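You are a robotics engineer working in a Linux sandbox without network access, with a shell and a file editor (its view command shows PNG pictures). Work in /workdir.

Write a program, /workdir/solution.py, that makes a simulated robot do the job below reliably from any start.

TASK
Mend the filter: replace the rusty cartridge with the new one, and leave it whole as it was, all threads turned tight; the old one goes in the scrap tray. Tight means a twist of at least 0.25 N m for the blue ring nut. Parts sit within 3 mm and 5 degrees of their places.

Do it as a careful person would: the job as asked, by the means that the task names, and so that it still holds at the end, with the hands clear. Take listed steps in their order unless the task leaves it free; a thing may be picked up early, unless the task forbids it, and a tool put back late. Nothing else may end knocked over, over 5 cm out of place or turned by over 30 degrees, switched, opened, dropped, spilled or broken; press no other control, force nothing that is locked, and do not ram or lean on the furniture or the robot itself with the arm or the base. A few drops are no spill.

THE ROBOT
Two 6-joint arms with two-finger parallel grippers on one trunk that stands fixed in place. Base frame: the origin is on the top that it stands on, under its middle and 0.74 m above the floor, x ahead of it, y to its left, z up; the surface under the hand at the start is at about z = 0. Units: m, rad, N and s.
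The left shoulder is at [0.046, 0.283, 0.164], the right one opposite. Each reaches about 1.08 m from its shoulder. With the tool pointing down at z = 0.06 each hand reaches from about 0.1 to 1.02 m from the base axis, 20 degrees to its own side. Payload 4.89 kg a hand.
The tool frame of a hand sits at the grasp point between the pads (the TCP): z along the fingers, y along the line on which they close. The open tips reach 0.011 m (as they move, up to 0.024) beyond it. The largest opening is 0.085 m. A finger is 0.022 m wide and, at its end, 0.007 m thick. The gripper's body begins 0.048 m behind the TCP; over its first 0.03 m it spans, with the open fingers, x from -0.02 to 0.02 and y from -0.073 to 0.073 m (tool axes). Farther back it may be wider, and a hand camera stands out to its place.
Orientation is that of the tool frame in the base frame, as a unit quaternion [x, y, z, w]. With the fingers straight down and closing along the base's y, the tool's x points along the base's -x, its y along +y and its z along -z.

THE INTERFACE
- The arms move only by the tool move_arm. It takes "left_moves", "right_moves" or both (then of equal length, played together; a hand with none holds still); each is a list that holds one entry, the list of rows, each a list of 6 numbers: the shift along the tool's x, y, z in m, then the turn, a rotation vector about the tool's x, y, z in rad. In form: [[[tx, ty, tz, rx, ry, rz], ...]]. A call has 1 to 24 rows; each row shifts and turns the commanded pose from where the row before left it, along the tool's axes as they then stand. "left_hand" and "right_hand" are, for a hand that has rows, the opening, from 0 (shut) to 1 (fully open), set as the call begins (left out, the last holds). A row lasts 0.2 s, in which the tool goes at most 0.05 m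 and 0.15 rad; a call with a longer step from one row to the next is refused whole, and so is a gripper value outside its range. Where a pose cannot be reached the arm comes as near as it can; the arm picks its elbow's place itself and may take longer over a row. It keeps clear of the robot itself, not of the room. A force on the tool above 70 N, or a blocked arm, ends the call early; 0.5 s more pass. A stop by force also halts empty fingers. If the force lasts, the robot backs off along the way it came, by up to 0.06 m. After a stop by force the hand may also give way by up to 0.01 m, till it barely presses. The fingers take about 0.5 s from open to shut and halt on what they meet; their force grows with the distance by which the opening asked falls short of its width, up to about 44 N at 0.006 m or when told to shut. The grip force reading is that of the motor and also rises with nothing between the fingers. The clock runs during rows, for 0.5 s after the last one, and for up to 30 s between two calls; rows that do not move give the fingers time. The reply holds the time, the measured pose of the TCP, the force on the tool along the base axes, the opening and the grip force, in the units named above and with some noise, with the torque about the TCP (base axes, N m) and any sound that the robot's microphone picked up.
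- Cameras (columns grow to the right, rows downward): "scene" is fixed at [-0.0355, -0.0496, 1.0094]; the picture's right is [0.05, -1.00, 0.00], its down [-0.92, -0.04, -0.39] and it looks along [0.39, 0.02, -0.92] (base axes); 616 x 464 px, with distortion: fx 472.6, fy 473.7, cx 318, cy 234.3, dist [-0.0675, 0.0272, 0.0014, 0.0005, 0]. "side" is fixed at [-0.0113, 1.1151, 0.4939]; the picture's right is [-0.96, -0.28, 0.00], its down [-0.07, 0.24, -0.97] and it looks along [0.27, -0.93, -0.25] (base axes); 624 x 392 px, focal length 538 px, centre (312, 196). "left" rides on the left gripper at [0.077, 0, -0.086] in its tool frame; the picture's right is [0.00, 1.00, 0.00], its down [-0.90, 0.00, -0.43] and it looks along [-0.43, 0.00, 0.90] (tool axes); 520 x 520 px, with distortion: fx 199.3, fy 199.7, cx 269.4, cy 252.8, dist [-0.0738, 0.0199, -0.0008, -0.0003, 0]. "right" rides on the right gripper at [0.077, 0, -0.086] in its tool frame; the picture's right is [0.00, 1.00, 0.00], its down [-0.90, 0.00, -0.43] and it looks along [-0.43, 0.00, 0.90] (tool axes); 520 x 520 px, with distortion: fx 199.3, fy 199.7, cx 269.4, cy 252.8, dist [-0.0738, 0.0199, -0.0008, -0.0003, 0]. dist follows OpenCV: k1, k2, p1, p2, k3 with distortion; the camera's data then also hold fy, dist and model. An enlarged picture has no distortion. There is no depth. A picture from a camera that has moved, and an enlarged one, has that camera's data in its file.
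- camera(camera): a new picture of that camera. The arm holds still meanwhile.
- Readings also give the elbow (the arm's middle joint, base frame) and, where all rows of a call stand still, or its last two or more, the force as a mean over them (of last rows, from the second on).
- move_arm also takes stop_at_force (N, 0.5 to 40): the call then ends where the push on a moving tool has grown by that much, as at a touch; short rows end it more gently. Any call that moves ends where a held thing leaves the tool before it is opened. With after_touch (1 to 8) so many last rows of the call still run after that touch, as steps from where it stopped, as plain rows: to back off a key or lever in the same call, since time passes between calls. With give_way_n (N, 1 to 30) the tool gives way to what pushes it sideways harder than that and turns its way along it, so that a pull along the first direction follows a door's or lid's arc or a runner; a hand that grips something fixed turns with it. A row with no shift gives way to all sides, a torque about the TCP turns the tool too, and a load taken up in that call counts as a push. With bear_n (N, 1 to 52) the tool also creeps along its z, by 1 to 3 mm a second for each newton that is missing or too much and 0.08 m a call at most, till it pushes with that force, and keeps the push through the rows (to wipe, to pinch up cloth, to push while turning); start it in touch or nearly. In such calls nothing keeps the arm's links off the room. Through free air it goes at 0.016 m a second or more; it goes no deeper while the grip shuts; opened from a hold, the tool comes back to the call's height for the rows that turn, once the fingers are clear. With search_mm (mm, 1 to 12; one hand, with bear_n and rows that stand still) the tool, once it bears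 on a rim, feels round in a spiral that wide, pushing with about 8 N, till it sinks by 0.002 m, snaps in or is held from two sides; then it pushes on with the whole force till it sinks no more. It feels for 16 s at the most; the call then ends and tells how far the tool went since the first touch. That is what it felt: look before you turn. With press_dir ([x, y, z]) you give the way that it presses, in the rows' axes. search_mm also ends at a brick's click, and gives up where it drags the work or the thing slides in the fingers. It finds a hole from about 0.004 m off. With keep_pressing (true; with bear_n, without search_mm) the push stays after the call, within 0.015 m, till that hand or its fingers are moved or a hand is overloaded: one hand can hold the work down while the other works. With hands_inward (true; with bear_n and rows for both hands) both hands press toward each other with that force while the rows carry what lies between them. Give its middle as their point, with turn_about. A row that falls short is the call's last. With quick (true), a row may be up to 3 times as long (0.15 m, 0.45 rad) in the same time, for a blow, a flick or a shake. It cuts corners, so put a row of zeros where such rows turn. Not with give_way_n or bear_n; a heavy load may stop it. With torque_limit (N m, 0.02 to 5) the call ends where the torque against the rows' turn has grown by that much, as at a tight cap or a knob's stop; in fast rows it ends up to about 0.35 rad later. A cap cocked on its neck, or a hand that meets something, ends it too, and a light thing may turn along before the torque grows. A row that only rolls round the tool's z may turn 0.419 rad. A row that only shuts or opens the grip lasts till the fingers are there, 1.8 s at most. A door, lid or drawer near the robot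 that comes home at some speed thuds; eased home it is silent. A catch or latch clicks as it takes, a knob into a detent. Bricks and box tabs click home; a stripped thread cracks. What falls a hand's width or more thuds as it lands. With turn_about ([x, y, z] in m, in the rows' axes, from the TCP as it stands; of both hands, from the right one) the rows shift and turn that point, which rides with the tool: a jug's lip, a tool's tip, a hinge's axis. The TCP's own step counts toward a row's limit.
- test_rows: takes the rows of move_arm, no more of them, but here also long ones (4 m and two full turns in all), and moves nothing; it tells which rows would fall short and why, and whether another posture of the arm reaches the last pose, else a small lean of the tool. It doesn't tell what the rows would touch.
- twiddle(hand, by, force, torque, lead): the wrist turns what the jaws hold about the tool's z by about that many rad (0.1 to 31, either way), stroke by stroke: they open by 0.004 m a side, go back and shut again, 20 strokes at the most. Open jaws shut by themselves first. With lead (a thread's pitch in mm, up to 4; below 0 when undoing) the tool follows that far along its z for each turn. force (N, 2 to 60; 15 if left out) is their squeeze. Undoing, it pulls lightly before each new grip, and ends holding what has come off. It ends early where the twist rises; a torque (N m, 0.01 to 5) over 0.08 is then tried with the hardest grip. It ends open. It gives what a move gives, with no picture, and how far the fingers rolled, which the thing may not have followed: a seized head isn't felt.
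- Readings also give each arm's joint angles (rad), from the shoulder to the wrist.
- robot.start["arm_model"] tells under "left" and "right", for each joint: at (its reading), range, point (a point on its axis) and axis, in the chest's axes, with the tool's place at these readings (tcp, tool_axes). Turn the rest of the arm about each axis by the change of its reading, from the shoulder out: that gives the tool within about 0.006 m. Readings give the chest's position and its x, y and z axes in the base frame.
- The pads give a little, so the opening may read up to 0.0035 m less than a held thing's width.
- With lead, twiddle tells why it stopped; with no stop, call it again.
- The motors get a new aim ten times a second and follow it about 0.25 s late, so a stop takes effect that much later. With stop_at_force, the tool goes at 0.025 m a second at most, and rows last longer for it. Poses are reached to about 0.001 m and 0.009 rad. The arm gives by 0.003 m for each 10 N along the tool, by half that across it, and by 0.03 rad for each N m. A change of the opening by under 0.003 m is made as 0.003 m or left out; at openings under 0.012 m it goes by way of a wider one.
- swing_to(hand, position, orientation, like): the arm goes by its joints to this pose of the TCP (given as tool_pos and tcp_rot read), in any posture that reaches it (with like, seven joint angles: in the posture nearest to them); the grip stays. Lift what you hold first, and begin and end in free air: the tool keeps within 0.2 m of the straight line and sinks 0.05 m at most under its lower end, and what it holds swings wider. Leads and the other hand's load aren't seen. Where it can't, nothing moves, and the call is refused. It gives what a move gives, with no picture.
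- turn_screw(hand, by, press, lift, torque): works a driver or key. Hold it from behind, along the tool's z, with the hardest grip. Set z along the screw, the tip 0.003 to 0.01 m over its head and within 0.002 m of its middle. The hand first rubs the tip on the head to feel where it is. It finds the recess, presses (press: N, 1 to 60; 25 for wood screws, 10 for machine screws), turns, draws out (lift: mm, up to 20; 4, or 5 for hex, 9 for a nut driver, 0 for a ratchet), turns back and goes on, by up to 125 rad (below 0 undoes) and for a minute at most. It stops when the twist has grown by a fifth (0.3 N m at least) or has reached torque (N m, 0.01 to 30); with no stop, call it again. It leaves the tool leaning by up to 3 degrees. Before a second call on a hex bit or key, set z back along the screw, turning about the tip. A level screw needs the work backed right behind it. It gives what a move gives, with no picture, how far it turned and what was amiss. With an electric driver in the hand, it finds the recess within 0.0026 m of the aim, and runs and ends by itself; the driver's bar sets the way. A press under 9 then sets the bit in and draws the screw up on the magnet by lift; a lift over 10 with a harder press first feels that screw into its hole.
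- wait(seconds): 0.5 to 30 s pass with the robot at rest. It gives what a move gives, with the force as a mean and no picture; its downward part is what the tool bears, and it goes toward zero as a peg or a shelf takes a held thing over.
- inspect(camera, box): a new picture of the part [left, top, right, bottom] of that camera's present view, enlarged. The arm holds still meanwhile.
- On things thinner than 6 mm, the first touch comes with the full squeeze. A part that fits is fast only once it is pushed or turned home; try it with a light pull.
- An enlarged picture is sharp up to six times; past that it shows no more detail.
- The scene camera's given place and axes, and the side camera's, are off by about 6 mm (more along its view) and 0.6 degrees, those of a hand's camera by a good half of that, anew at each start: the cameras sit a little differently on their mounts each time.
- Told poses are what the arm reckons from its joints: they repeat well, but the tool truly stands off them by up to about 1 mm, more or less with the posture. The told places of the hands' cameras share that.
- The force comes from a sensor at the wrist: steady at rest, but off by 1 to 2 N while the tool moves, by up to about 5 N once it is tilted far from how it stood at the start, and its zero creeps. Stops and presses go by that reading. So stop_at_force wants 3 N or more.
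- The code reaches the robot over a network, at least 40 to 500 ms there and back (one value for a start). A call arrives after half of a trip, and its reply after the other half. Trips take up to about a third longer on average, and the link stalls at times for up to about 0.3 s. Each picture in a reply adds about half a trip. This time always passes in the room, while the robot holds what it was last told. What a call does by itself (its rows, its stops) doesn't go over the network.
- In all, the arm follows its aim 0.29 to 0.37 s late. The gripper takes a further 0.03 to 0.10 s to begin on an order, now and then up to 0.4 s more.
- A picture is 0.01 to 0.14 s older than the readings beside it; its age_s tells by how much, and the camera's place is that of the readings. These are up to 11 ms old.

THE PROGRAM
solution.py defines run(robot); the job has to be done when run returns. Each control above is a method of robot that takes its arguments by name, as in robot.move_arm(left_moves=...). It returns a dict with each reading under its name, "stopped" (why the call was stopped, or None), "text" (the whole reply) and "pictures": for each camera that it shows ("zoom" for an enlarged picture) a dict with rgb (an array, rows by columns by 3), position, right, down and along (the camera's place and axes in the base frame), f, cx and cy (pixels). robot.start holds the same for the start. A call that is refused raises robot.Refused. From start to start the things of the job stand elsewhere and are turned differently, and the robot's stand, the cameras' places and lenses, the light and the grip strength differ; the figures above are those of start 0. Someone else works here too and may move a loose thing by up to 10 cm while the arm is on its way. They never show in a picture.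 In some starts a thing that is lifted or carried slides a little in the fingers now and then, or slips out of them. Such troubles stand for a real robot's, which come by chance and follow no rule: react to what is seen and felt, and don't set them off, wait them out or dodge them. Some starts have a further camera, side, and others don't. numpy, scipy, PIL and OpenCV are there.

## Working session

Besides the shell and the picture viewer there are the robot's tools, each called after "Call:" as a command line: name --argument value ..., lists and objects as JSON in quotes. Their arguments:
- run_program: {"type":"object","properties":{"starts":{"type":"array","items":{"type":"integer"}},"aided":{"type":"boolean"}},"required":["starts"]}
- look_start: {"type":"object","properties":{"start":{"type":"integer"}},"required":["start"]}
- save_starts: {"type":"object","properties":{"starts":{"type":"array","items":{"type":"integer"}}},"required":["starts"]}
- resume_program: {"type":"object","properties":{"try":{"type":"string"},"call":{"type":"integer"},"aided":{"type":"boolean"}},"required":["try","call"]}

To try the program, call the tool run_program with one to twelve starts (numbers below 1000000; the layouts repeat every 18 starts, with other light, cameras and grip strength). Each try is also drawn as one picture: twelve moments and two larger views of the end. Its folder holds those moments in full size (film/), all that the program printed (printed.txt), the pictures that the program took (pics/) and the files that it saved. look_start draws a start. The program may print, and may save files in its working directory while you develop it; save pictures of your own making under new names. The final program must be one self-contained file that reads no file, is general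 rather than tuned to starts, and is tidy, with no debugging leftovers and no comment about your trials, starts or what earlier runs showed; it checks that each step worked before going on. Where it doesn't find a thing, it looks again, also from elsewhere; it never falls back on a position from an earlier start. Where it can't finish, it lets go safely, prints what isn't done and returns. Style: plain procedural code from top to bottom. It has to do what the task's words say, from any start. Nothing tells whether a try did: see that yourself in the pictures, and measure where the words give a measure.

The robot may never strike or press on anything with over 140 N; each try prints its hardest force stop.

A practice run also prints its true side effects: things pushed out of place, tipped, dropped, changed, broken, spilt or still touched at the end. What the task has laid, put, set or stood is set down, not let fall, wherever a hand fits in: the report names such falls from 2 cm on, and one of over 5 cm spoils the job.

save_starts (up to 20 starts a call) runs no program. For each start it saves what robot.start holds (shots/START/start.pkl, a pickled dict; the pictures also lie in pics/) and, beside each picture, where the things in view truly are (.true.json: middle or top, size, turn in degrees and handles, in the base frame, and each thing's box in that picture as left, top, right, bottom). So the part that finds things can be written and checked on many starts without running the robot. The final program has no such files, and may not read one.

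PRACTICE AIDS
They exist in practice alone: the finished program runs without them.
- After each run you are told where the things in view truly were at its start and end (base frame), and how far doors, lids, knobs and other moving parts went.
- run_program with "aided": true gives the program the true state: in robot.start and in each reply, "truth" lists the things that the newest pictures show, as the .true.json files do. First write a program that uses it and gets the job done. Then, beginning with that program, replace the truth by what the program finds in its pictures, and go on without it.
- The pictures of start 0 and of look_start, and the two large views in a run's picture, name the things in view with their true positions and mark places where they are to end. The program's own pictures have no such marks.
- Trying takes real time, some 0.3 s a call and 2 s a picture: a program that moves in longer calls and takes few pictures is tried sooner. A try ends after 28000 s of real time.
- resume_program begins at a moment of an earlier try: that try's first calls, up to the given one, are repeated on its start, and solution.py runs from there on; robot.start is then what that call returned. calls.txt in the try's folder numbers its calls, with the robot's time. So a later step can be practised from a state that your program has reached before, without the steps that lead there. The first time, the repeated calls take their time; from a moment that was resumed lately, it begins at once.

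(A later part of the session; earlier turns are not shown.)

```bash
cd /workdir; ls; ls dev; cat dev/main.py
```

```text
dev
m1.png
m2.png
pics
runs
shots
solution.py
start0
v1.png
a1.py
a2.py
brief.sh
build.sh
col.py
cols.py
draw.py
drop.py
e1.py
e2.py
e3.py
e4.py
e5.py
e6.py
exp.py
exp2.py
exp3.py
force.py
harness.py
inhand.py
ins.sh
kin.py
lib.py
load.py
main.py
main_v1.py
main_v2.py
masks.py
mont.py
probe.py
reach.py
rec.sh
sheet.py
show.py
slips.py
t1.py
t2.py
t3.py
t4.py
t5.py
t6.py
t_fit.py
t_rim.py
t_survey.py
t_wide.py
vis.py
"""Mend the water filter: swap the rusty cartridge for the new one and close the filter tight."""
from collections import namedtuple
from types import SimpleNamespace

import cv2
import numpy as np
from scipy.optimize import least_squares
from scipy.spatial.transform import Rotation

UP = np.array([0.0, 0.0, 1.0])
COMPASS = Rotation.from_euler('z', np.arange(32)[:, None] * np.pi / 16).apply([1, 0, 0])
DOWN = Rotation.from_quat([0, 1, 0, 0])
FULL_OPENING = 0.085
CAMERA_REACH = 0.077
PAD_REACH = 0.015
ATTEMPTS = 5
UPRIGHT = np.cos(np.radians(25))

FILTER_RADIUS = 0.055
MAT_Z = 0.012
TRAY_FLOOR_Z = 0.016
TRAVEL_Z = 0.19
HIGH_Z = 0.25
SIDE = {'left': 1, 'right': -1}
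REST = {hand: np.array([0.38, 0.42 * side, 0.35]) for hand, side in SIDE.items()}
OVERVIEW = np.array([0.42, 0.0, 0.38])

# Heights count from a part's foot. band is the cylinder whose outline is measured, grip the TCP's
# height on the part, and seat the foot's height on the filter. The dome goes by the nut that hangs on it.
Part = namedtuple('Part', 'radius band height width grip seat')
PARTS = {
    'spigot': Part(0.0075, (0.001, 0.019), 0.019, None, None, 0.053),
    'rusty cartridge': Part(0.014, (0.0, 0.066), 0.066, 0.028, 0.057, 0.053),
    'new cartridge': Part(0.014, (0.0, 0.066), 0.066, 0.028, 0.057, 0.053),
    'plug': Part(0.014, (0.007, 0.010), 0.024, 0.014, 0.036, 0.112),
    'dome': Part(0.029, (0.0, 0.021), 0.091, 0.040, 0.063, 0.056),
    'nut': Part(0.029, (0.0, 0.021), 0.097, 0.058, 0.015, 0.048),
    'tray': Part(0.075, (0.0, 0.018), 0.030, None, None, None),
}

# For a part that has fallen: the circles (radius, height) round its coloured body, the least half
# thickness of that body in a picture, and the height and the width at which the fingers take it.
Shape = namedtuple('Shape', 'rims core pinch width')
SHAPES = {
    'rusty cartridge': Shape(((0.0135, 0.004), (0.0135, 0.062)), 0.007, 0.045, 0.028),
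    'new cartridge': Shape(((0.014, 0.0), (0.014, 0.066)), 0.007, 0.045, 0.028),
    'plug': Shape(((0.0065, 0.0), (0.013, 0.007), (0.013, 0.010), (0.006, 0.024)), 0.003, 0.0085, 0.028),
    'dome': Shape(((0.029, 0.0), (0.029, 0.021)), 0.002, 0.070, 0.040),
}

# Places on the mat, from the filter's axis: where parts wait, and where a hand has room to lie level.
PARKING = {'dome': (0.13, -0.12), 'plug': (0.14, 0.035), 'rusty cartridge': (0.0, -0.14), 'new cartridge': (0.0, 0.15)}
RIGHTING = {'left': (0.12, 0.24), 'right': (0.14, -0.26)}

# First and last hue, and least saturation.
COLOURS = {'green': (95, 200, 0.07), 'blue': (205, 255, 0.33), 'red': (315, 10, 0.2), 'orange': (10, 38, 0.5),
           'brown': (5, 42, 0.2), 'brass': (25, 100, 0.25)}
# Least and greatest logarithm of red by green, blue by green, and green, each against the mat's.
TINTS = {
    'rusty cartridge': ((0.62, -0.44, -3), (0.9, -0.15, -0.45)),
    'new cartridge': ((0.11, -0.08, -0.6), (0.35, 0.13, 3)),
    'plug': ((0.85, -0.15, -3), (3, 3, 3)),
    'dome': ((-3, 0.45, -3), (0.3, 3, 3)),
    'clear plastic': ((-3, 0.07, -3), (0.3, 3, 3)),
}

PITCH = 0.002
THREAD_TURNS = 4.0
NUT_TILT = np.radians(45)
NUT_PINCH = 0.010
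STROKE = np.radians([-65, 85])
TWIST = 0.5


class Failure(Exception):
    """A step did not work."""


# Pictures

def project(pic, points):
    """Pixels at which a picture shows points of the base frame."""
    rel = np.asarray(points) - pic['position']
    depth = np.maximum(rel @ pic['along'], 1e-3)
    x, y = rel @ pic['right'] / depth, rel @ pic['down'] / depth
    if 'dist' in pic:
        k1, k2, p1, p2, k3 = pic['dist']
        r2 = x * x + y * y
        scale = 1 + r2 * (k1 + r2 * (k2 + r2 * k3))
        x, y = (x * scale + 2 * p1 * x * y + p2 * (r2 + 2 * x * x),
                y * scale + p1 * (r2 + 2 * y * y) + 2 * p2 * x * y)
    return np.stack([pic['cx'] + pic['f'] * x, pic['cy'] + pic.get('fy', pic['f']) * y], -1)


def sample(image, pixels):
    """Interpolated values of an image at a two-dimensional array of pixels; zero outside."""
    return cv2.remap(image, np.clip(pixels, -1e4, 1e4).astype(np.float32), None, cv2.INTER_LINEAR)


def remounted(pic, mount):
    """The picture with its camera shifted and turned, in the camera's own axes."""
    axes = np.column_stack([pic['right'], pic['down'], pic['along']])
    right, down, along = (axes @ Rotation.from_rotvec(mount[3:]).as_matrix()).T
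    return dict(pic, position=pic['position'] + axes @ mount[:3], right=right, down=down, along=along)


def plan_view(pic, centre, half, step):
    """The picture redrawn on a level grid round a point, and the grid's points."""
    ticks = np.arange(-half, half + step / 2, step)
    x, y = np.meshgrid(ticks, ticks, indexing='ij')
    points = np.stack([x, y, np.zeros_like(x)], -1) + centre
    return sample(pic['rgb'], project(pic, points)), points


def colour_mask(rgb, colour):
    """The pixels that have one of COLOURS."""
    hue, saturation, value = cv2.split(cv2.cvtColor(rgb.astype(np.float32) / 255, cv2.COLOR_RGB2HSV))
    first, last, palest = COLOURS[colour]
    return ((hue - first) % 360 <= (last - first) % 360) & (saturation > palest) & (value > 0.1)


def tint(rgb):
    """Each pixel's colour against the mat's, in the terms of TINTS, which the light hardly changes."""
    green = colour_mask(rgb, 'green')
    mat = np.median(rgb[green], axis=0) if green.any() else 255
    r, g, b = np.moveaxis(np.log((cv2.GaussianBlur(rgb, (0, 0), 0.7) + 1.0) / mat), 2, 0)
    return np.dstack([r - g, b - g, g])


def ring_kernel(inner, outer, step):
    """A ring between two radii, in cells of a plan view."""
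    ticks = np.arange(-np.ceil(outer / step), np.ceil(outer / step) + 1) * step
    distance = np.hypot(*np.meshgrid(ticks, ticks))
    return ((distance >= inner) & (distance <= outer)).astype(np.uint8)


def ring_mean(image, inner, outer, step):
    """For each cell of a plan view, the mean of the image over a ring round it."""
    kernel = ring_kernel(inner, outer, step)
    return cv2.filter2D(image.astype(np.float32), -1, kernel / kernel.sum(), borderType=cv2.BORDER_CONSTANT)


def largest_patch(mask, core, step):
    """The largest patch of a plan view's mask that is at least twice core thick."""
    mask = cv2.morphologyEx(mask.astype(np.uint8), cv2.MORPH_CLOSE, ring_kernel(0, 0.002, step))
    thick = cv2.morphologyEx(mask, cv2.MORPH_OPEN, ring_kernel(0, core, step))
    count, labels, stats, _ = cv2.connectedComponentsWithStats(thick)
    if count > 1:
        thick[labels != 1 + np.argmax(stats[1:, cv2.CC_STAT_AREA])] = 0
    return cv2.dilate(thick, ring_kernel(0, 0.003, step)) & mask > 0


def likeness(rgb, name, step):
    """How much each cell of a plan view looks like the middle of a part, about 1 at best."""
    if name in ('nut', 'dome'):
        blue = colour_mask(rgb, 'blue')
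        return ring_mean(blue, 0.022, 0.028, step) - ring_mean(blue, 0.036, 0.042, step)
    if name == 'plug':
        red = colour_mask(rgb, 'red')
        return ring_mean(red, 0, 0.013, step) - ring_mean(red, 0.017, 0.023, step)
    if name == 'spigot':
        brass = colour_mask(rgb, 'brass')
        return ring_mean(brass, 0.012, 0.018, step) - ring_mean(brass, 0, 0.007, step)
    if name == 'tray':
        orange = colour_mask(rgb, 'orange')
        return ring_mean(orange, 0.03, 0.066, step) - ring_mean(orange, 0.085, 0.095, step)
    brown = ring_mean(colour_mask(rgb, 'brown'), 0.009, 0.013, step)
    if name == 'rusty cartridge':
        ring = cv2.erode(rgb[..., 0], ring_kernel(0.0105, 0.012, step)).astype(np.float32)
        return 2 * brown * (ring - ring_mean(rgb[..., 0], 0, 0.006, step)) / (ring + 30)
    white = rgb.min(axis=2)
    ring = ring_mean(white, 0.009, 0.013, step)
    beside = np.maximum(ring_mean(white, 0, 0.006, step), ring_mean(white, 0.016, 0.021, step))
    return 2 * (1 - brown) * (ring - beside) / (ring + 30)


def spot(pic, name, near, half, step, board=None):
    """The likeliest place of a standing part's foot within half of near, and its likeness."""
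    rise = PARTS[name].band[1] * UP
    rgb, points = plan_view(pic, near + rise, half + PARTS[name].radius + 0.02, step)
    score = likeness(rgb, name, step) * (np.abs(points - near - rise).max(axis=2) <= half)
    if board is not None:
        score = score * (board_margin(board, points) > 0)
    best = np.unravel_index(np.argmax(score), score.shape)
    return points[best] - rise, score[best]


def board_margin(board, points):
    """How far points lie inside the board, which is given by its four corners."""
    rel = points[..., :2] - board.mean(axis=0)
    sides = board[1:3] - board[0:2]
    lengths = np.linalg.norm(sides, axis=1)
    return (lengths / 2 - np.abs(rel @ sides.T) / lengths).min(axis=-1)


def find_board(pic):
    """The corners of the green work board, or None if the picture does not show it whole."""
    rgb, points = plan_view(pic, np.array([0.35, 0.0, MAT_Z]), 0.6, 0.004)
    green = points[largest_patch(colour_mask(rgb, 'green'), 0.006, 0.004)]
    if len(green) == 0:
        return None
    box = cv2.minAreaRect(green[:, :2].astype(np.float32))
    return cv2.boxPoints(box) if np.allclose(sorted(box[1]), (0.32, 0.70), rtol=0.2) else None


def patch(pic, board, colour, core, near, half, step):
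    """The points, level with near and within half of it, at which a picture shows a thing of that tint; or None."""
    rgb, points = plan_view(pic, near, half, step)
    least, greatest = TINTS[colour]
    tints = tint(rgb)
    mask = ((tints > least) & (tints < greatest)).all(axis=2) & (board_margin(board, points) > 0.005)
    seen = points[largest_patch(mask, core, step)]
    return seen if len(seen) * step ** 2 > 16 * core ** 2 else None


def fit_patches(views, name, near):
    """The foot and the axis with which a part, resting on the mat if it can, fills its patches in all views."""
    compass = COMPASS[:, :2].T
    middle = np.mean([height for _, height in SHAPES[name].rims])
    rims = np.vstack([radius * COMPASS + (height - middle) * UP for radius, height in SHAPES[name].rims])
    extents = [(project(pic, seen) @ compass).max(axis=0) for pic, seen in views]

    def misses(unknown):
        points = unknown[:3] + Rotation.from_rotvec(np.r_[unknown[3:], 0]).apply(rims)
        errors = [[4 * min(points[:, 2].min() - MAT_Z, 0.005)]]
        for (pic, _), extent in zip(views, extents):
            distance = (near - pic['position']) @ pic['along']
            errors.append(((project(pic, points) @ compass).max(axis=0) - extent) * distance / pic['f'])
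        return np.concatenate(errors)

    fits = [least_squares(misses, np.r_[near, lean * way], loss='soft_l1', f_scale=0.001, x_scale='jac', max_nfev=60)
            for lean in (0.4, 1.6, 2.7) for way in compass.T[::4]]
    best = min(fits, key=lambda fit: fit.cost).x
    axis = Rotation.from_rotvec(np.r_[best[3:], 0]).apply(UP)
    return best[:3] - middle * axis, axis


def edge_image(rgb, name):
    """An image in which the part's outline stands out."""
    r, g, b = cv2.split(cv2.GaussianBlur(rgb.astype(np.float32), (0, 0), 1.5))
    total = r + g + b + 30
    if name in ('nut', 'dome'):
        return (b - r) / total
    if name == 'plug':
        return (r - 2 * g + b) / total
    return cv2.merge([0.2 * np.log(total), (r - g) / total, (b - g) / total])


def outline(eye, name, foot):
    """Points on the outline of a standing part's band as seen from eye, and the outline's direction there."""
    radius, (bottom, top) = PARTS[name].radius, PARTS[name].band
    angles = np.linspace(0, 2 * np.pi, 90, endpoint=False)
    out = np.column_stack([np.cos(angles), np.sin(angles), np.zeros(90)])
    along = np.cross(UP, out)
    near = out @ (eye - foot) > radius
    points = foot + radius * out + np.where(near, bottom, top)[:, None] * UP
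    for i in np.flatnonzero(near != np.roll(near, 1)):
        heights = np.arange(bottom + 0.002, top, 0.002)[:, None]
        points = np.vstack([points, foot + radius * out[i] + heights * UP])
        along = np.vstack([along, np.tile(-UP if near[i] else UP, (len(heights), 1))])
    return points, along


def trace(pic, image, points, along, reach):
    """The clear edges within reach (m) of outline points: those points, their edges' pixels and normals."""
    pixels = project(pic, points)
    tangent = project(pic, points + 1e-4 * along) - pixels
    normals = np.column_stack([-tangent[:, 1], tangent[:, 0]]) / np.linalg.norm(tangent, axis=1)[:, None]
    per_metre = pic['f'] / np.mean((points - pic['position']) @ pic['along'])
    offsets = np.linspace(-1, 1, 41)
    rays = pixels[:, None] + offsets[:, None] * reach * per_metre * normals[:, None]
    gap = 0.0004 * per_metre * normals[:, None]
    step = sample(image, rays - gap) - sample(image, rays + gap)
    strength = np.linalg.norm(step, axis=2) if step.ndim == 3 else step
    best = np.argmax(strength * (1 - 0.4 * offsets ** 2), axis=1)
    rows = np.arange(len(points))
    inside = ((rays > 3) & (rays < np.array(image.shape[1::-1]) - 4)).all(axis=(1, 2))
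    clear = inside & (strength[rows, best] > 0.025) & (np.abs(offsets[best]) < 1)
    return points[clear], rays[rows, best][clear], normals[clear] / per_metre


def fit_outline(pic, name, foot, free):
    """Shift a standing part onto the picture's edges; gives its foot and the share of its outline that fits.

    free is 2 for a shift along x and y, and 3 for one along z as well.
    """
    image = edge_image(pic['rgb'], name)
    ways = np.eye(3)[:free]
    for reach in (0.003, 0.0015, 0.001):
        points, along = outline(pic['position'], name, foot)
        seen, edges, normals = trace(pic, image, points, along, reach)
        if len(seen) < 12:
            return foot, 0.0

        def misses(shift):
            return ((project(pic, seen + shift @ ways) - edges) * normals).sum(axis=1)

        best = least_squares(misses, np.zeros(free), loss='cauchy', f_scale=0.0004, x_scale='jac')
        foot = foot + best.x @ ways
    return foot, np.sum(np.abs(best.fun) < 0.0007) / len(points)


def camera_mount(views, name, foot):
    """The correction of a hand camera's mount under which its views agree on a part's place.

    Gives the correction, that place, and the misfit that is left, in units of the expected error.
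    """
    rise = PARTS[name].band[1] * UP

    def misses(unknown):
        mount, point = unknown[:6], np.r_[unknown[6:], foot[2]] + rise
        errors = [mount[:3] / 0.004, mount[3:] / 0.006]
        for pic, seen in views:
            moved = remounted(pic, mount)
            distance = np.linalg.norm(seen + rise - pic['position'])
< truncated lines 373-757 >
..., 0.004)]:
        viewer = nearer_hand(rig, hand, near)
        travel(rig, viewer, np.r_[near[:2], TRAVEL_Z], within=0.05)
        foot, _ = measure(rig, viewer, name, near)
        if foot is not None and apart(foot, near) < within:
            return foot
    return None


def locate(rig, hand, name):
    """The foot and the axis of a part that stands or lies anywhere on the board."""
    core, level = SHAPES[name].core, np.r_[rig.board.mean(axis=0), MAT_Z + 0.015]
    for camera, position in lookouts(hand, rig.place[name]):
        pic = overview(rig, camera, position)
        foot = standing(rig, hand, name, pic) if name.endswith('cartridge') else None
        if foot is not None:
            return foot, UP
        seen = patch(pic, rig.board, name, core, level, 0.4, 0.002)
        if seen is not None:
            near = seen.mean(axis=0)
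            return look_round(rig, nearer_hand(rig, hand, near), name, near)
    raise Failure(f'the {name} was not found')


def look_round(rig, hand, name, near):
    """The foot and the axis of a part that is near a point, from three views."""
    views = []
    for shift in ((0.0, -0.07), (-0.06, 0.0), (0.0, 0.07)):
        travel(rig, hand, np.r_[near[:2] + shift + (CAMERA_REACH, 0), HIGH_Z], over=HIGH_Z, within=0.1)
        pic = look(rig, hand, near, 0.12)
        seen = patch(pic, rig.board, name, SHAPES[name].core, near, 0.12, 0.001)
        if seen is not None:
            views.append((pic, seen))
    if len(views) < 2:
        raise Failure(f'the {name} could not be measured')
    foot, axis = fit_patches(views, name, near)
    rise = np.mean(PARTS[name].band)
    middle = foot + rise * axis
    on_top = middle[2] > 0.085
    if name == 'plug':
        axis = UP if on_top or axis[2] > UPRIGHT else axis
    elif abs(axis[2]) > UPRIGHT:
        axis = UP
    elif on_top:
        axis = axis * np.sign(axis[2])
    elif name == 'dome':
        return lying_dome(rig, pic, middle, axis)
    else:
        axis = roomiest(rig, name, middle, (axis, -axis))
    return middle - rise * axis, axis


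def lying_dome(rig, pic, middle, axis):
    """The foot and the axis of the dome that lies in the nut, which has that middle and axis.

    The dome's top rests on the mat. It is the end that stands out farther, or that the nut leans toward.
    """
    level = np.r_[axis[:2], 0] / np.linalg.norm(axis[:2])
    seen = patch(pic, rig.board, 'clear plastic', 0.008, middle, 0.11, 0.001)
    if seen is None or np.ptp(seen @ level) < 0.07:
        raise Failure('the dome is not in the ring nut')
    reach = (seen - middle) @ level
    if reach.max() + reach.min() < 0.06 * axis[2]:
        level, reach = -level, -reach
    top = np.r_[middle[:2], MAT_Z + 0.021] + reach.max() * level
    axis = np.cos(0.15) * level - np.sin(0.15) * UP
    return top - PARTS['dome'].height * axis, axis


def take(rig, hand, name, point, across, heading, tilt=0.0):
    """Grip a fallen part at a point, with the camera toward a heading, and raise it; tells whether there was room."""
    yaw = within_roll(rig, hand, np.arctan2(-heading[1], -heading[0]), 2.75)
    rotation = facing(yaw, tilt)
    position = point - rotation.apply([0, 0, PAD_REACH])
    position[2] = max(position[2], MAT_Z + 0.027)
    above = np.r_[position[:2], HIGH_Z]
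    travel(rig, hand, above, facing(yaw / 2), over=HIGH_Z, opening=across + 0.018)
    go(rig, hand, above, rotation)
    go(rig, hand, np.r_[position[:2], max(position[2] + 0.06, 0.17)], rotation, within=0.001)
    if feel(rig, hand, position):
        go(rig, hand, pose(rig, hand)[0] + 0.002 * UP, rotation)
    reached = pose(rig, hand)[0][2] < position[2] + 0.006
    if reached:
        grip(rig, hand, name, across)
        if not lift(rig, hand):
            raise Failure(f'the {name} is stuck')
    go(rig, hand, above, rotation, step=0.025)
    unwind(rig, hand)
    return reached


def stand_up(rig, hand, name, foot, axis):
    """Take a part as it lies, turn it toward upright by up to a right angle, and put it where there is room.

    The rusty cartridge goes into the tray as it is. A part that is hemmed in or out of reach is only moved.
    """
    part, shape = PARTS[name], SHAPES[name]
    middle = foot + part.height / 2 * axis
    away, taker = roomiest(rig, name, middle, COMPASS), nearer_hand(rig, hand, middle)
    turn = np.arccos(max(axis[2], 0)) if taker == hand and name != 'rusty cartridge' else 0.0
    tilt = min(np.radians(70) - turn, 0.0)
    if axis[2] > UPRIGHT:
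        taken = take(rig, taker, name, foot + (part.grip - PAD_REACH) * UP, part.width, away)
    else:
        heading = axis if -axis[2] < UPRIGHT else away
        taken = take(rig, taker, name, foot + shape.pinch * axis, shape.width, heading, tilt)
    if not taken and name != 'dome' and abs(axis[2]) < UPRIGHT:
        turn, beside = 0.0, np.cross(axis, UP)
        taken = take(rig, taker, name, middle, part.height, roomiest(rig, name, middle, (beside, -beside)))
    if not taken:
        raise Failure(f'there is no room to grip the {name}')
    if turn > 0:
        put_down(rig, hand, free_spot(rig, name, RIGHTING[hand]), facing(1.4 * SIDE[hand], tilt + turn))
    elif taker == hand and name == 'rusty cartridge':
        put_down(rig, hand, rig.place['tray'], DOWN)
    else:
        put_down(rig, taker, free_spot(rig, name, PARKING[name]), DOWN)


def recover(rig, hand, name):
    """Find a part again, and see to it that it stands where it can be picked up, or is in the tray."""
    for _ in range(ATTEMPTS):
        foot, axis = locate(rig, hand, name)
        middle = foot + PARTS[name].height / 2 * axis
        upright = axis[2] > UPRIGHT
        if name == 'rusty cartridge' and in_tray(rig, middle):
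            rig.place[name] = np.r_[middle[:2], TRAY_FLOOR_Z]
            return
        if upright and apart(foot, rig.axis) < 0.006 and foot[2] < PARTS[name].seat + 0.003:
            rig.place[name] = seat(rig, name)
            return
        rig.place[name] = np.r_[foot[:2], MAT_Z]
        on_mat = upright and foot[2] < MAT_Z + 0.008
        if on_mat and room(rig, name, foot) > 0.07 and nearer_hand(rig, hand, foot) == hand:
            return
        stand_up(rig, hand, name, foot, axis)
    raise Failure(f'the {name} could not be stood up')


# The ring nut

def nut_rise(turns):
    """How high the nut is over its seat when it is undone by so many turns."""
    return PITCH * np.clip(turns, 0, THREAD_TURNS)


def nut_pose(rig, yaw):
    """The hand's pose for gripping the nut, tilted so that its body clears the dome."""
    rotation = facing(yaw, NUT_TILT)
    height = PARTS['nut'].grip + nut_rise(rig.undone)
    return seat(rig, 'nut') + height * UP - rotation.apply([0, 0, NUT_PINCH]), rotation


def swing(rig, yaw, rise=0.0, step=0.14, **options):
    """Swing the right hand about the filter's axis to a yaw; gives why it stopped early, or None."""
    position, rotation = pose(rig, 'right')
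    angle = yaw - yaw_of(rig, 'right')
    count = int(abs(angle) / step) + 1
    poses = []
    for share in np.arange(1, count + 1) / count:
        turn = Rotation.from_rotvec(angle * share * UP)
        poses.append((rig.axis + turn.apply(position - rig.axis) + rise * share * UP, turn * rotation))
    return follow(rig, 'right', poses + poses[-1:], **options)


def reach_nut(rig, yaw):
    """Bring the open fingers down on both sides of the nut."""
    find_filter(rig, 'right', 'plug')
    position, rotation = nut_pose(rig, yaw)
    go(rig, 'right', np.r_[position[:2], TRAVEL_Z], rotation, within=0.003, opening=0.075)
    go(rig, 'right', position + 0.02 * UP, rotation, step=0.025, within=0.002)
    if feel(rig, 'right', position, 6):
        raise Failure('the fingers met something beside the ring nut')


def grip_nut(rig, yaw):
    """Swing the open fingers round to a yaw and shut them on the nut."""
    if abs(yaw - yaw_of(rig, 'right')) > 0.1:
        swing(rig, yaw)
    go(rig, 'right', *nut_pose(rig, yaw), within=0.001, step=0.02)
    stay(rig, 'right', 3, 0.0)
    if abs(width(rig, 'right') - PARTS['nut'].width) > 0.004:
        raise Failure('the ring nut was not gripped')


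def turn_nut(rig, yaw, **options):
    """Turn the gripped nut along its thread to a yaw of the hand; gives why it stopped early, or None."""
    before = yaw_of(rig, 'right')
    turns = (yaw - before) / (2 * np.pi)
    press = 0.0012 * min(turns, 0)
    stopped = swing(rig, yaw, nut_rise(rig.undone + turns) - nut_rise(rig.undone) + press, **options)
    rig.undone += (yaw_of(rig, 'right') - before) / (2 * np.pi)
    return stopped


def open_at_nut(rig):
    """Open the fingers just clear of the nut."""
    stay(rig, 'right', 2, 0.075)


def leave_nut(rig):
    """Lift the open hand over the filter."""
    travel(rig, 'right', np.r_[rig.axis[:2], TRAVEL_Z + 0.01])


def twist(rig):
    """The torque that the right hand feels about the vertical, with the sensor's offset in it."""
    rig.last = rig.robot.wait(seconds=0.5)
    return rig.last['right_wrist_torque'][2]


def undo_nut(rig, turns):
    """Turn the nut back until it is undone by so many turns."""
    reach_nut(rig, STROKE[0])
    while rig.undone < turns:
        grip_nut(rig, STROKE[0])
        stopped = turn_nut(rig, STROKE[1])
        open_at_nut(rig)
        if stopped:
            raise Failure(f'the ring nut does not turn: {stopped}')
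    leave_nut(rig)
    rig.undone = THREAD_TURNS


def holds_twist(rig):
    """Turn the nut on in small steps, and tell whether it takes the wanted twist."""
    swing(rig, STROKE[1])
    slack = twist(rig)
    grip_nut(rig, STROKE[1])
    for _ in range(12):
        turn_nut(rig, yaw_of(rig, 'right') - 0.03)
        taken = twist(rig)
        if taken - slack > TWIST:
            break
    open_at_nut(rig)
    return taken - twist(rig) > 0.8 * TWIST


def do_up_nut(rig):
    """Screw the nut on until it is tight. Each stroke goes in thirds, since the sensor's offset wanders over it."""
    reach_nut(rig, STROKE[1])
    for _ in range(16):
        grip_nut(rig, STROKE[1])
        for yaw in np.linspace(STROKE[1], STROKE[0], 4)[1:]:
            stopped = turn_nut(rig, yaw, step=0.06, torque_limit=0.4)
            if stopped:
                break
        open_at_nut(rig)
        if stopped and holds_twist(rig):
            leave_nut(rig)
            return
    raise Failure('the ring nut does not get tight')


# The job

def prepare(rig):
    """Find the things and calibrate the hands' cameras."""
    survey(rig)
    for hand in SIDE:
        calibrate(rig, hand)
    for name in ('rusty cartridge', 'plug', 'dome'):
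        rig.place[name] = seat(rig, name)


def unscrew(rig):
    """Undo the nut off its thread."""
    undo_nut(rig, THREAD_TURNS + 0.1)


def take_off(rig, hand, name):
    """Lift a part off the filter and stand it on the mat."""
    pic = overview(rig, hand, np.r_[rig.axis[:2] + (0.04, 0), HIGH_Z])
    for other in ('tray', 'new cartridge'):
        sight(rig, pic, other)
    if not pick_up(rig, hand, name):
        if name == 'dome':
            undo_nut(rig, THREAD_TURNS + 0.8)
        raise Failure(f'the {name} does not come off')
    set_down(rig, hand, free_spot(rig, name, PARKING[name]), 0.025)


def scrap(rig, hand, name):
    """Stand a cartridge in the tray, and see that it is there."""
    if not in_tray(rig, rig.place[name]):
        search(rig, hand, 'tray')
        if not pick_up(rig, hand, name):
            raise Failure(f'the {name} does not come off')
        carry(rig, hand, rig.place['tray'], 0.075)
        sight(rig, picture(rig, hand), 'tray')
        set_down(rig, hand, np.r_[rig.place['tray'][:2], TRAY_FLOOR_Z], 0.05)
    search(rig, hand, 'tray')
    if not in_tray(rig, rig.place[name]):
        raise Failure(f'the {name} is not in the tray')


def fit_part(rig, hand, name):
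    """Put a part into its place on the filter."""
    below = {'new cartridge': 'spigot', 'plug': 'new cartridge', 'dome': 'plug'}[name]
    make_room(rig, hand)
    if apart(rig.place[name], rig.axis) > 0.03:
        find_filter(rig, hand, below)
    if not pick_up(rig, hand, name):
        raise Failure(f'the {name} cannot be lifted')
    insert(rig, hand, below)


def screw_tight(rig, hand, name):
    """Do up the nut on a part and see that it has gone all the way down; if it jams, take the part off again."""
    if apart(rig.place[name], rig.axis) > 0.03:
        fit_part(rig, hand, name)
    do_up_nut(rig)
    if rig.undone > 1.2:
        unscrew(rig)
        take_off(rig, hand, name)
        raise Failure('the ring nut jammed on its thread')
    find_filter(rig, hand, 'plug')
    foot, _ = measure(rig, hand, 'nut', seat(rig, 'nut'))
    if foot is None or apart(foot, rig.axis) > 0.003:
        raise Failure('the ring nut does not sit in its place')


def let_go(rig):
    """Put down whatever is held, and lift the hands clear."""
    for hand in SIDE:
        if resting(rig, hand):
            continue
        if rig.held:
            put_down(rig, hand, free_spot(rig, rig.held, PARKING[rig.held]), pose(rig, hand)[1])
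        stay(rig, hand, 2, width(rig, hand) + 0.015)
        position, rotation = pose(rig, hand)
        go(rig, hand, np.r_[position[:2], max(position[2], HIGH_Z)], rotation, within=0.03, step=0.025)


def stand_back(rig):
    """Take both hands, empty, away from the work."""
    let_go(rig)
    make_room(rig)


def attempt(rig, step, *hand_and_part):
    """Do a step; after a failure, let go, find its part again and start over. Tells whether it got done."""
    for number in range(ATTEMPTS):
        try:
            if number > 0:
                let_go(rig)
                if hand_and_part:
                    recover(rig, *hand_and_part)
            step(rig, *hand_and_part)
            return True
        except (Failure, rig.robot.Refused) as error:
            print(f'Trouble: {error}')
    return False


STEPS = (
    ('find the parts', prepare),
    ('undo the ring nut', unscrew),
    ('take off the dome', take_off, 'right', 'dome'),
    ('take off the plug', take_off, 'right', 'plug'),
    ('put the rusty cartridge in the tray', scrap, 'right', 'rusty cartridge'),
    ('fit the new cartridge', fit_part, 'left', 'new cartridge'),
    ('fit the plug', fit_part, 'right', 'plug'),
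    ('fit the dome', fit_part, 'right', 'dome'),
    ('screw the ring nut tight', screw_tight, 'right', 'dome'),
)


def run(robot):
    """Do the steps in their order, and stop at the first that cannot be done."""
    rig = SimpleNamespace(robot=robot, last=robot.start, mount={camera: np.zeros(6) for camera in ('scene', *SIDE)},
                          board=None, axis=None, place={}, undone=0.0, held=None, held_width=None, grasp=None)
    for number, (_, *step) in enumerate(STEPS):
        if not attempt(rig, *step):
            print('Not done: ' + '; '.join(text for text, *_ in STEPS[number:]))
            break
    attempt(rig, stand_back)
```

```bash
cd /workdir; cat dev/rec.sh; cat dev/brief.sh; cat dev/force.py; cat dev/harness.py; cat dev/build.sh
```

```text
#!/bin/bash
# rec.sh RUN : the recovery parts of a log, in short
for d in /workdir/runs/$1*; do echo "== $d: $(tail -1 $d/printed.txt | cut -c1-100)"; grep -E 'FORCED|= locate|= take |!! (stand_up|locate|put_down|insert|set_down|pick_up|find|search)|> put_down' $d/log.txt | sed 's/^ *//; s/ cartridge//; s/Failure//; s/0\.0000 0\.0000 1\.0000/up/; s/\(\.[0-9][0-9][0-9]\)[0-9]/\1/g' | cut -c1-${2:-170}; done
#!/bin/bash
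# brief.sh run [from-pattern]
sed -n "/${2:-survey}/,\$p" /workdir/runs/$1*/log.txt | grep -v '^ *#[0-9]* t[0-9]* [lr] [0-9]* [^{]*$' | sed 's/inspect {.*/inspect/; s/camera {.*/camera/; s/0\.0000 0\.0000 1\.0000/up/; s/0\.0300 0\.0010 //; s/^ *//' | grep -v 'truth' | cut -c1-${3:-170}


# ---- dev: let parts go during some carries, to practise the recovery
_carry = carry
_done = set()
_rng = []
_P = {'dome': 0.25, 'plug': 0.25, 'rusty cartridge': 0.5, 'new cartridge': 0.7}
def carry(rig, hand, foot, clearance):
    if not _rng:
        _rng.append(np.random.default_rng(int(1e4 * rig.robot.start['left_tool_pos'][0])))
    rng = _rng[0]
    back = apart(foot, rig.axis) < 0.02
    key = (rig.held, back)
    if key not in _done:
        _done.add(key)
        if rng.random() < _P[rig.held]:
            here = pose(rig, hand)[0]
            z = {'dome': 0.224, 'plug': 0.18, 'rusty cartridge': 0.144, 'new cartridge': 0.154}[rig.held]
            way = (foot - here) * (1, 1, 0)
            length = np.linalg.norm(way)
            far = rng.uniform(0.0, 0.11)
            at = here + way / length * (length - far if back else far)
            at[2] = z
            travel(rig, hand, at, over=z, step=0.025)
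            _log('FORCED DROP', rig.held, back, round(far, 3))
            follow(rig, hand, [(at + way / length * 0.012 * k, DOWN) for k in (1, 2, 2)], rig.held_width + 0.008)
            stay(rig, hand, 3, rig.held_width - 0.006)
        elif rng.random() < 0.2:
            _log('FORCED SLIDE', rig.held, back)
            rig.grasp = rig.grasp - 0.007 * UP
    _carry(rig, hand, foot, clearance)
_pick_up = pick_up
def pick_up(rig, hand, name):
    if _rng and name not in _done and apart(rig.place[name], rig.axis) > 0.1:
        _done.add(name)
        if _rng[0].random() < 0.25:
            _log('FORCED WRONG PLACE', name)
            rig.place[name] = free_spot(rig, None, rig.place[name][:2] - rig.axis[:2])
    return _pick_up(rig, hand, name)


# ---- dev harness (not part of the final program)
import pickle as _pickle, traceback as _tb
_depth = [0]
_rig = [None]
_shots = []
def _log(*a):
    with open('log.txt', 'a') as f:
        f.write('  ' * _depth[0] + ' '.join(str(x) for x in a) + '\n')
def _f(a, n=4):
    if isinstance(a, Rotation):
        return 'R' + _f(np.degrees((a * DOWN.inv()).as_euler('xyz')), 1)
    if isinstance(a, np.ndarray) and a.ndim > 1:
        return ''
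    if isinstance(a, np.ndarray):
        return '[' + ' '.join(f'{x:.{n}f}' for x in a.ravel()) + ']'
    if isinstance(a, (float, np.floating)):
        return f'{a:.{n}f}'
    if isinstance(a, (tuple, list)):
        return '(' + ', '.join(_f(x, n) for x in a) + ')' if len(a) < 5 else '(..)'
    if isinstance(a, (dict, SimpleNamespace)):
        return ''
    return getattr(a, '__name__', str(a))
def _things(r):
    t = r.get('truth')
    if t is None:
        return []
    return [x for x in (t['things'] if isinstance(t, dict) else t) if 'centre' in x and 'leaflet' not in x['name']]
def _wrap(name):
    fn = globals().get(name)
    if fn is None:
        return
    def inner(*a, **k):
        head = name + ' ' + ' '.join(s for s in map(_f, a) if s)
        if name in _BIG:
            _log('>', head)
            _depth[0] += 1
        try:
            out = fn(*a, **k)
        except Exception as e:
            _log('!!', name, repr(e))
            raise
        finally:
            if name in _BIG:
                _depth[0] -= 1
        if name not in _BIG or out is not None:
            _log('=', head, '->', _f(out))
        return out
    inner.__name__ = name
    globals()[name] = inner
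_BIG = '''survey calibrate search find pick_up release set_down insert undo_nut do_up_nut holds_twist let_go prepare unscrew take_off scrap fit_part screw_tight recover locate standing take stand_up put_down'''.split()
for _n in _BIG + 'spot fit_outline camera_mount twist free_spot fit_patches short_of'.split():
    _wrap(_n)
class _Robot:
    def __init__(self, robot):
        self._r = robot
        self._n = 0
        self.start = robot.start
        self.Refused = robot.Refused
    def __getattr__(self, name):
        fn = getattr(self._r, name)
        def call(**k):
            r = fn(**k)
            self._n += 1
            if name == 'move_arm':
                h = 'left' if 'left_moves' in k else 'right'
                rows = np.array(k[h + '_moves'][0])
                opt = {a: round(b, 3) if isinstance(b, float) else b for a, b in k.items() if 'moves' not in a}
                extra = [l[:150] for l in r['text'].split('\n') if not l.startswith(('left_', 'right_', 'chest', 'time', 'right joints', 'left joints', 'truth', 'head pan'))]
                _log(f'#{self._n}', f"t{r['time']:.0f}", h[0], len(rows), _f(np.array(r[h + '_tool_pos'])), _f(Rotation.from_quat(r[h + '_tcp_rot'])), 'F', _f(np.array(r[h + '_force']), 1),
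                     'Tz', r[h + '_wrist_torque'][2], 'w', r[h + '_gripper_width'], 'gf', r[h + '_grasp_force'], opt or '', extra or '')
                if r['stopped'] and _things(r):
                    _log('   truth', '; '.join(f"{x['name'].split()[0]} {x['centre']} {x.get('tilt')}" for x in _things(r)))
            elif name in ('camera', 'inspect'):
                _log(f'#{self._n}', name, k, '; '.join(f"{x['name'].split()[0]} {x['centre']} {x.get('tilt')}" for x in _things(r)))
                h = k['camera']
                rig = _rig[0]
                _shots.append(dict(n=self._n, kind=name, camera=h, pic=list(r['pictures'].values())[0], truth=_things(r),
                                   mount=rig.mount.get(h, np.zeros(6)).copy(), held=rig.held, grasp=rig.grasp, axis=rig.axis, board=rig.board, place=dict(rig.place),
                                   pose=pose(rig, h) if h in REST else None))
            return r
        return call
_Namespace = SimpleNamespace
class SimpleNamespace(_Namespace):
    def __init__(self, **k):
        super().__init__(**k)
        _rig[0] = self
STEPS = tuple((s[0], globals()[s[1].__name__], *s[2:]) for s in STEPS)
_run = run
def run(robot):
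    try:
        _run(_Robot(robot))
    except Exception:
        _log(_tb.format_exc())
        print(_tb.format_exc().strip().split('\n')[-1])
    for s in _shots:
        s['pic'] = dict(s['pic'], rgb=cv2.imencode('.png', s['pic']['rgb'])[1])
    _pickle.dump(_shots, open('shots.pkl', 'wb'))
#!/bin/bash
cd /workdir && cat dev/main.py dev/harness.py "$@" > solution.py && python -c "import solution" && echo built
```

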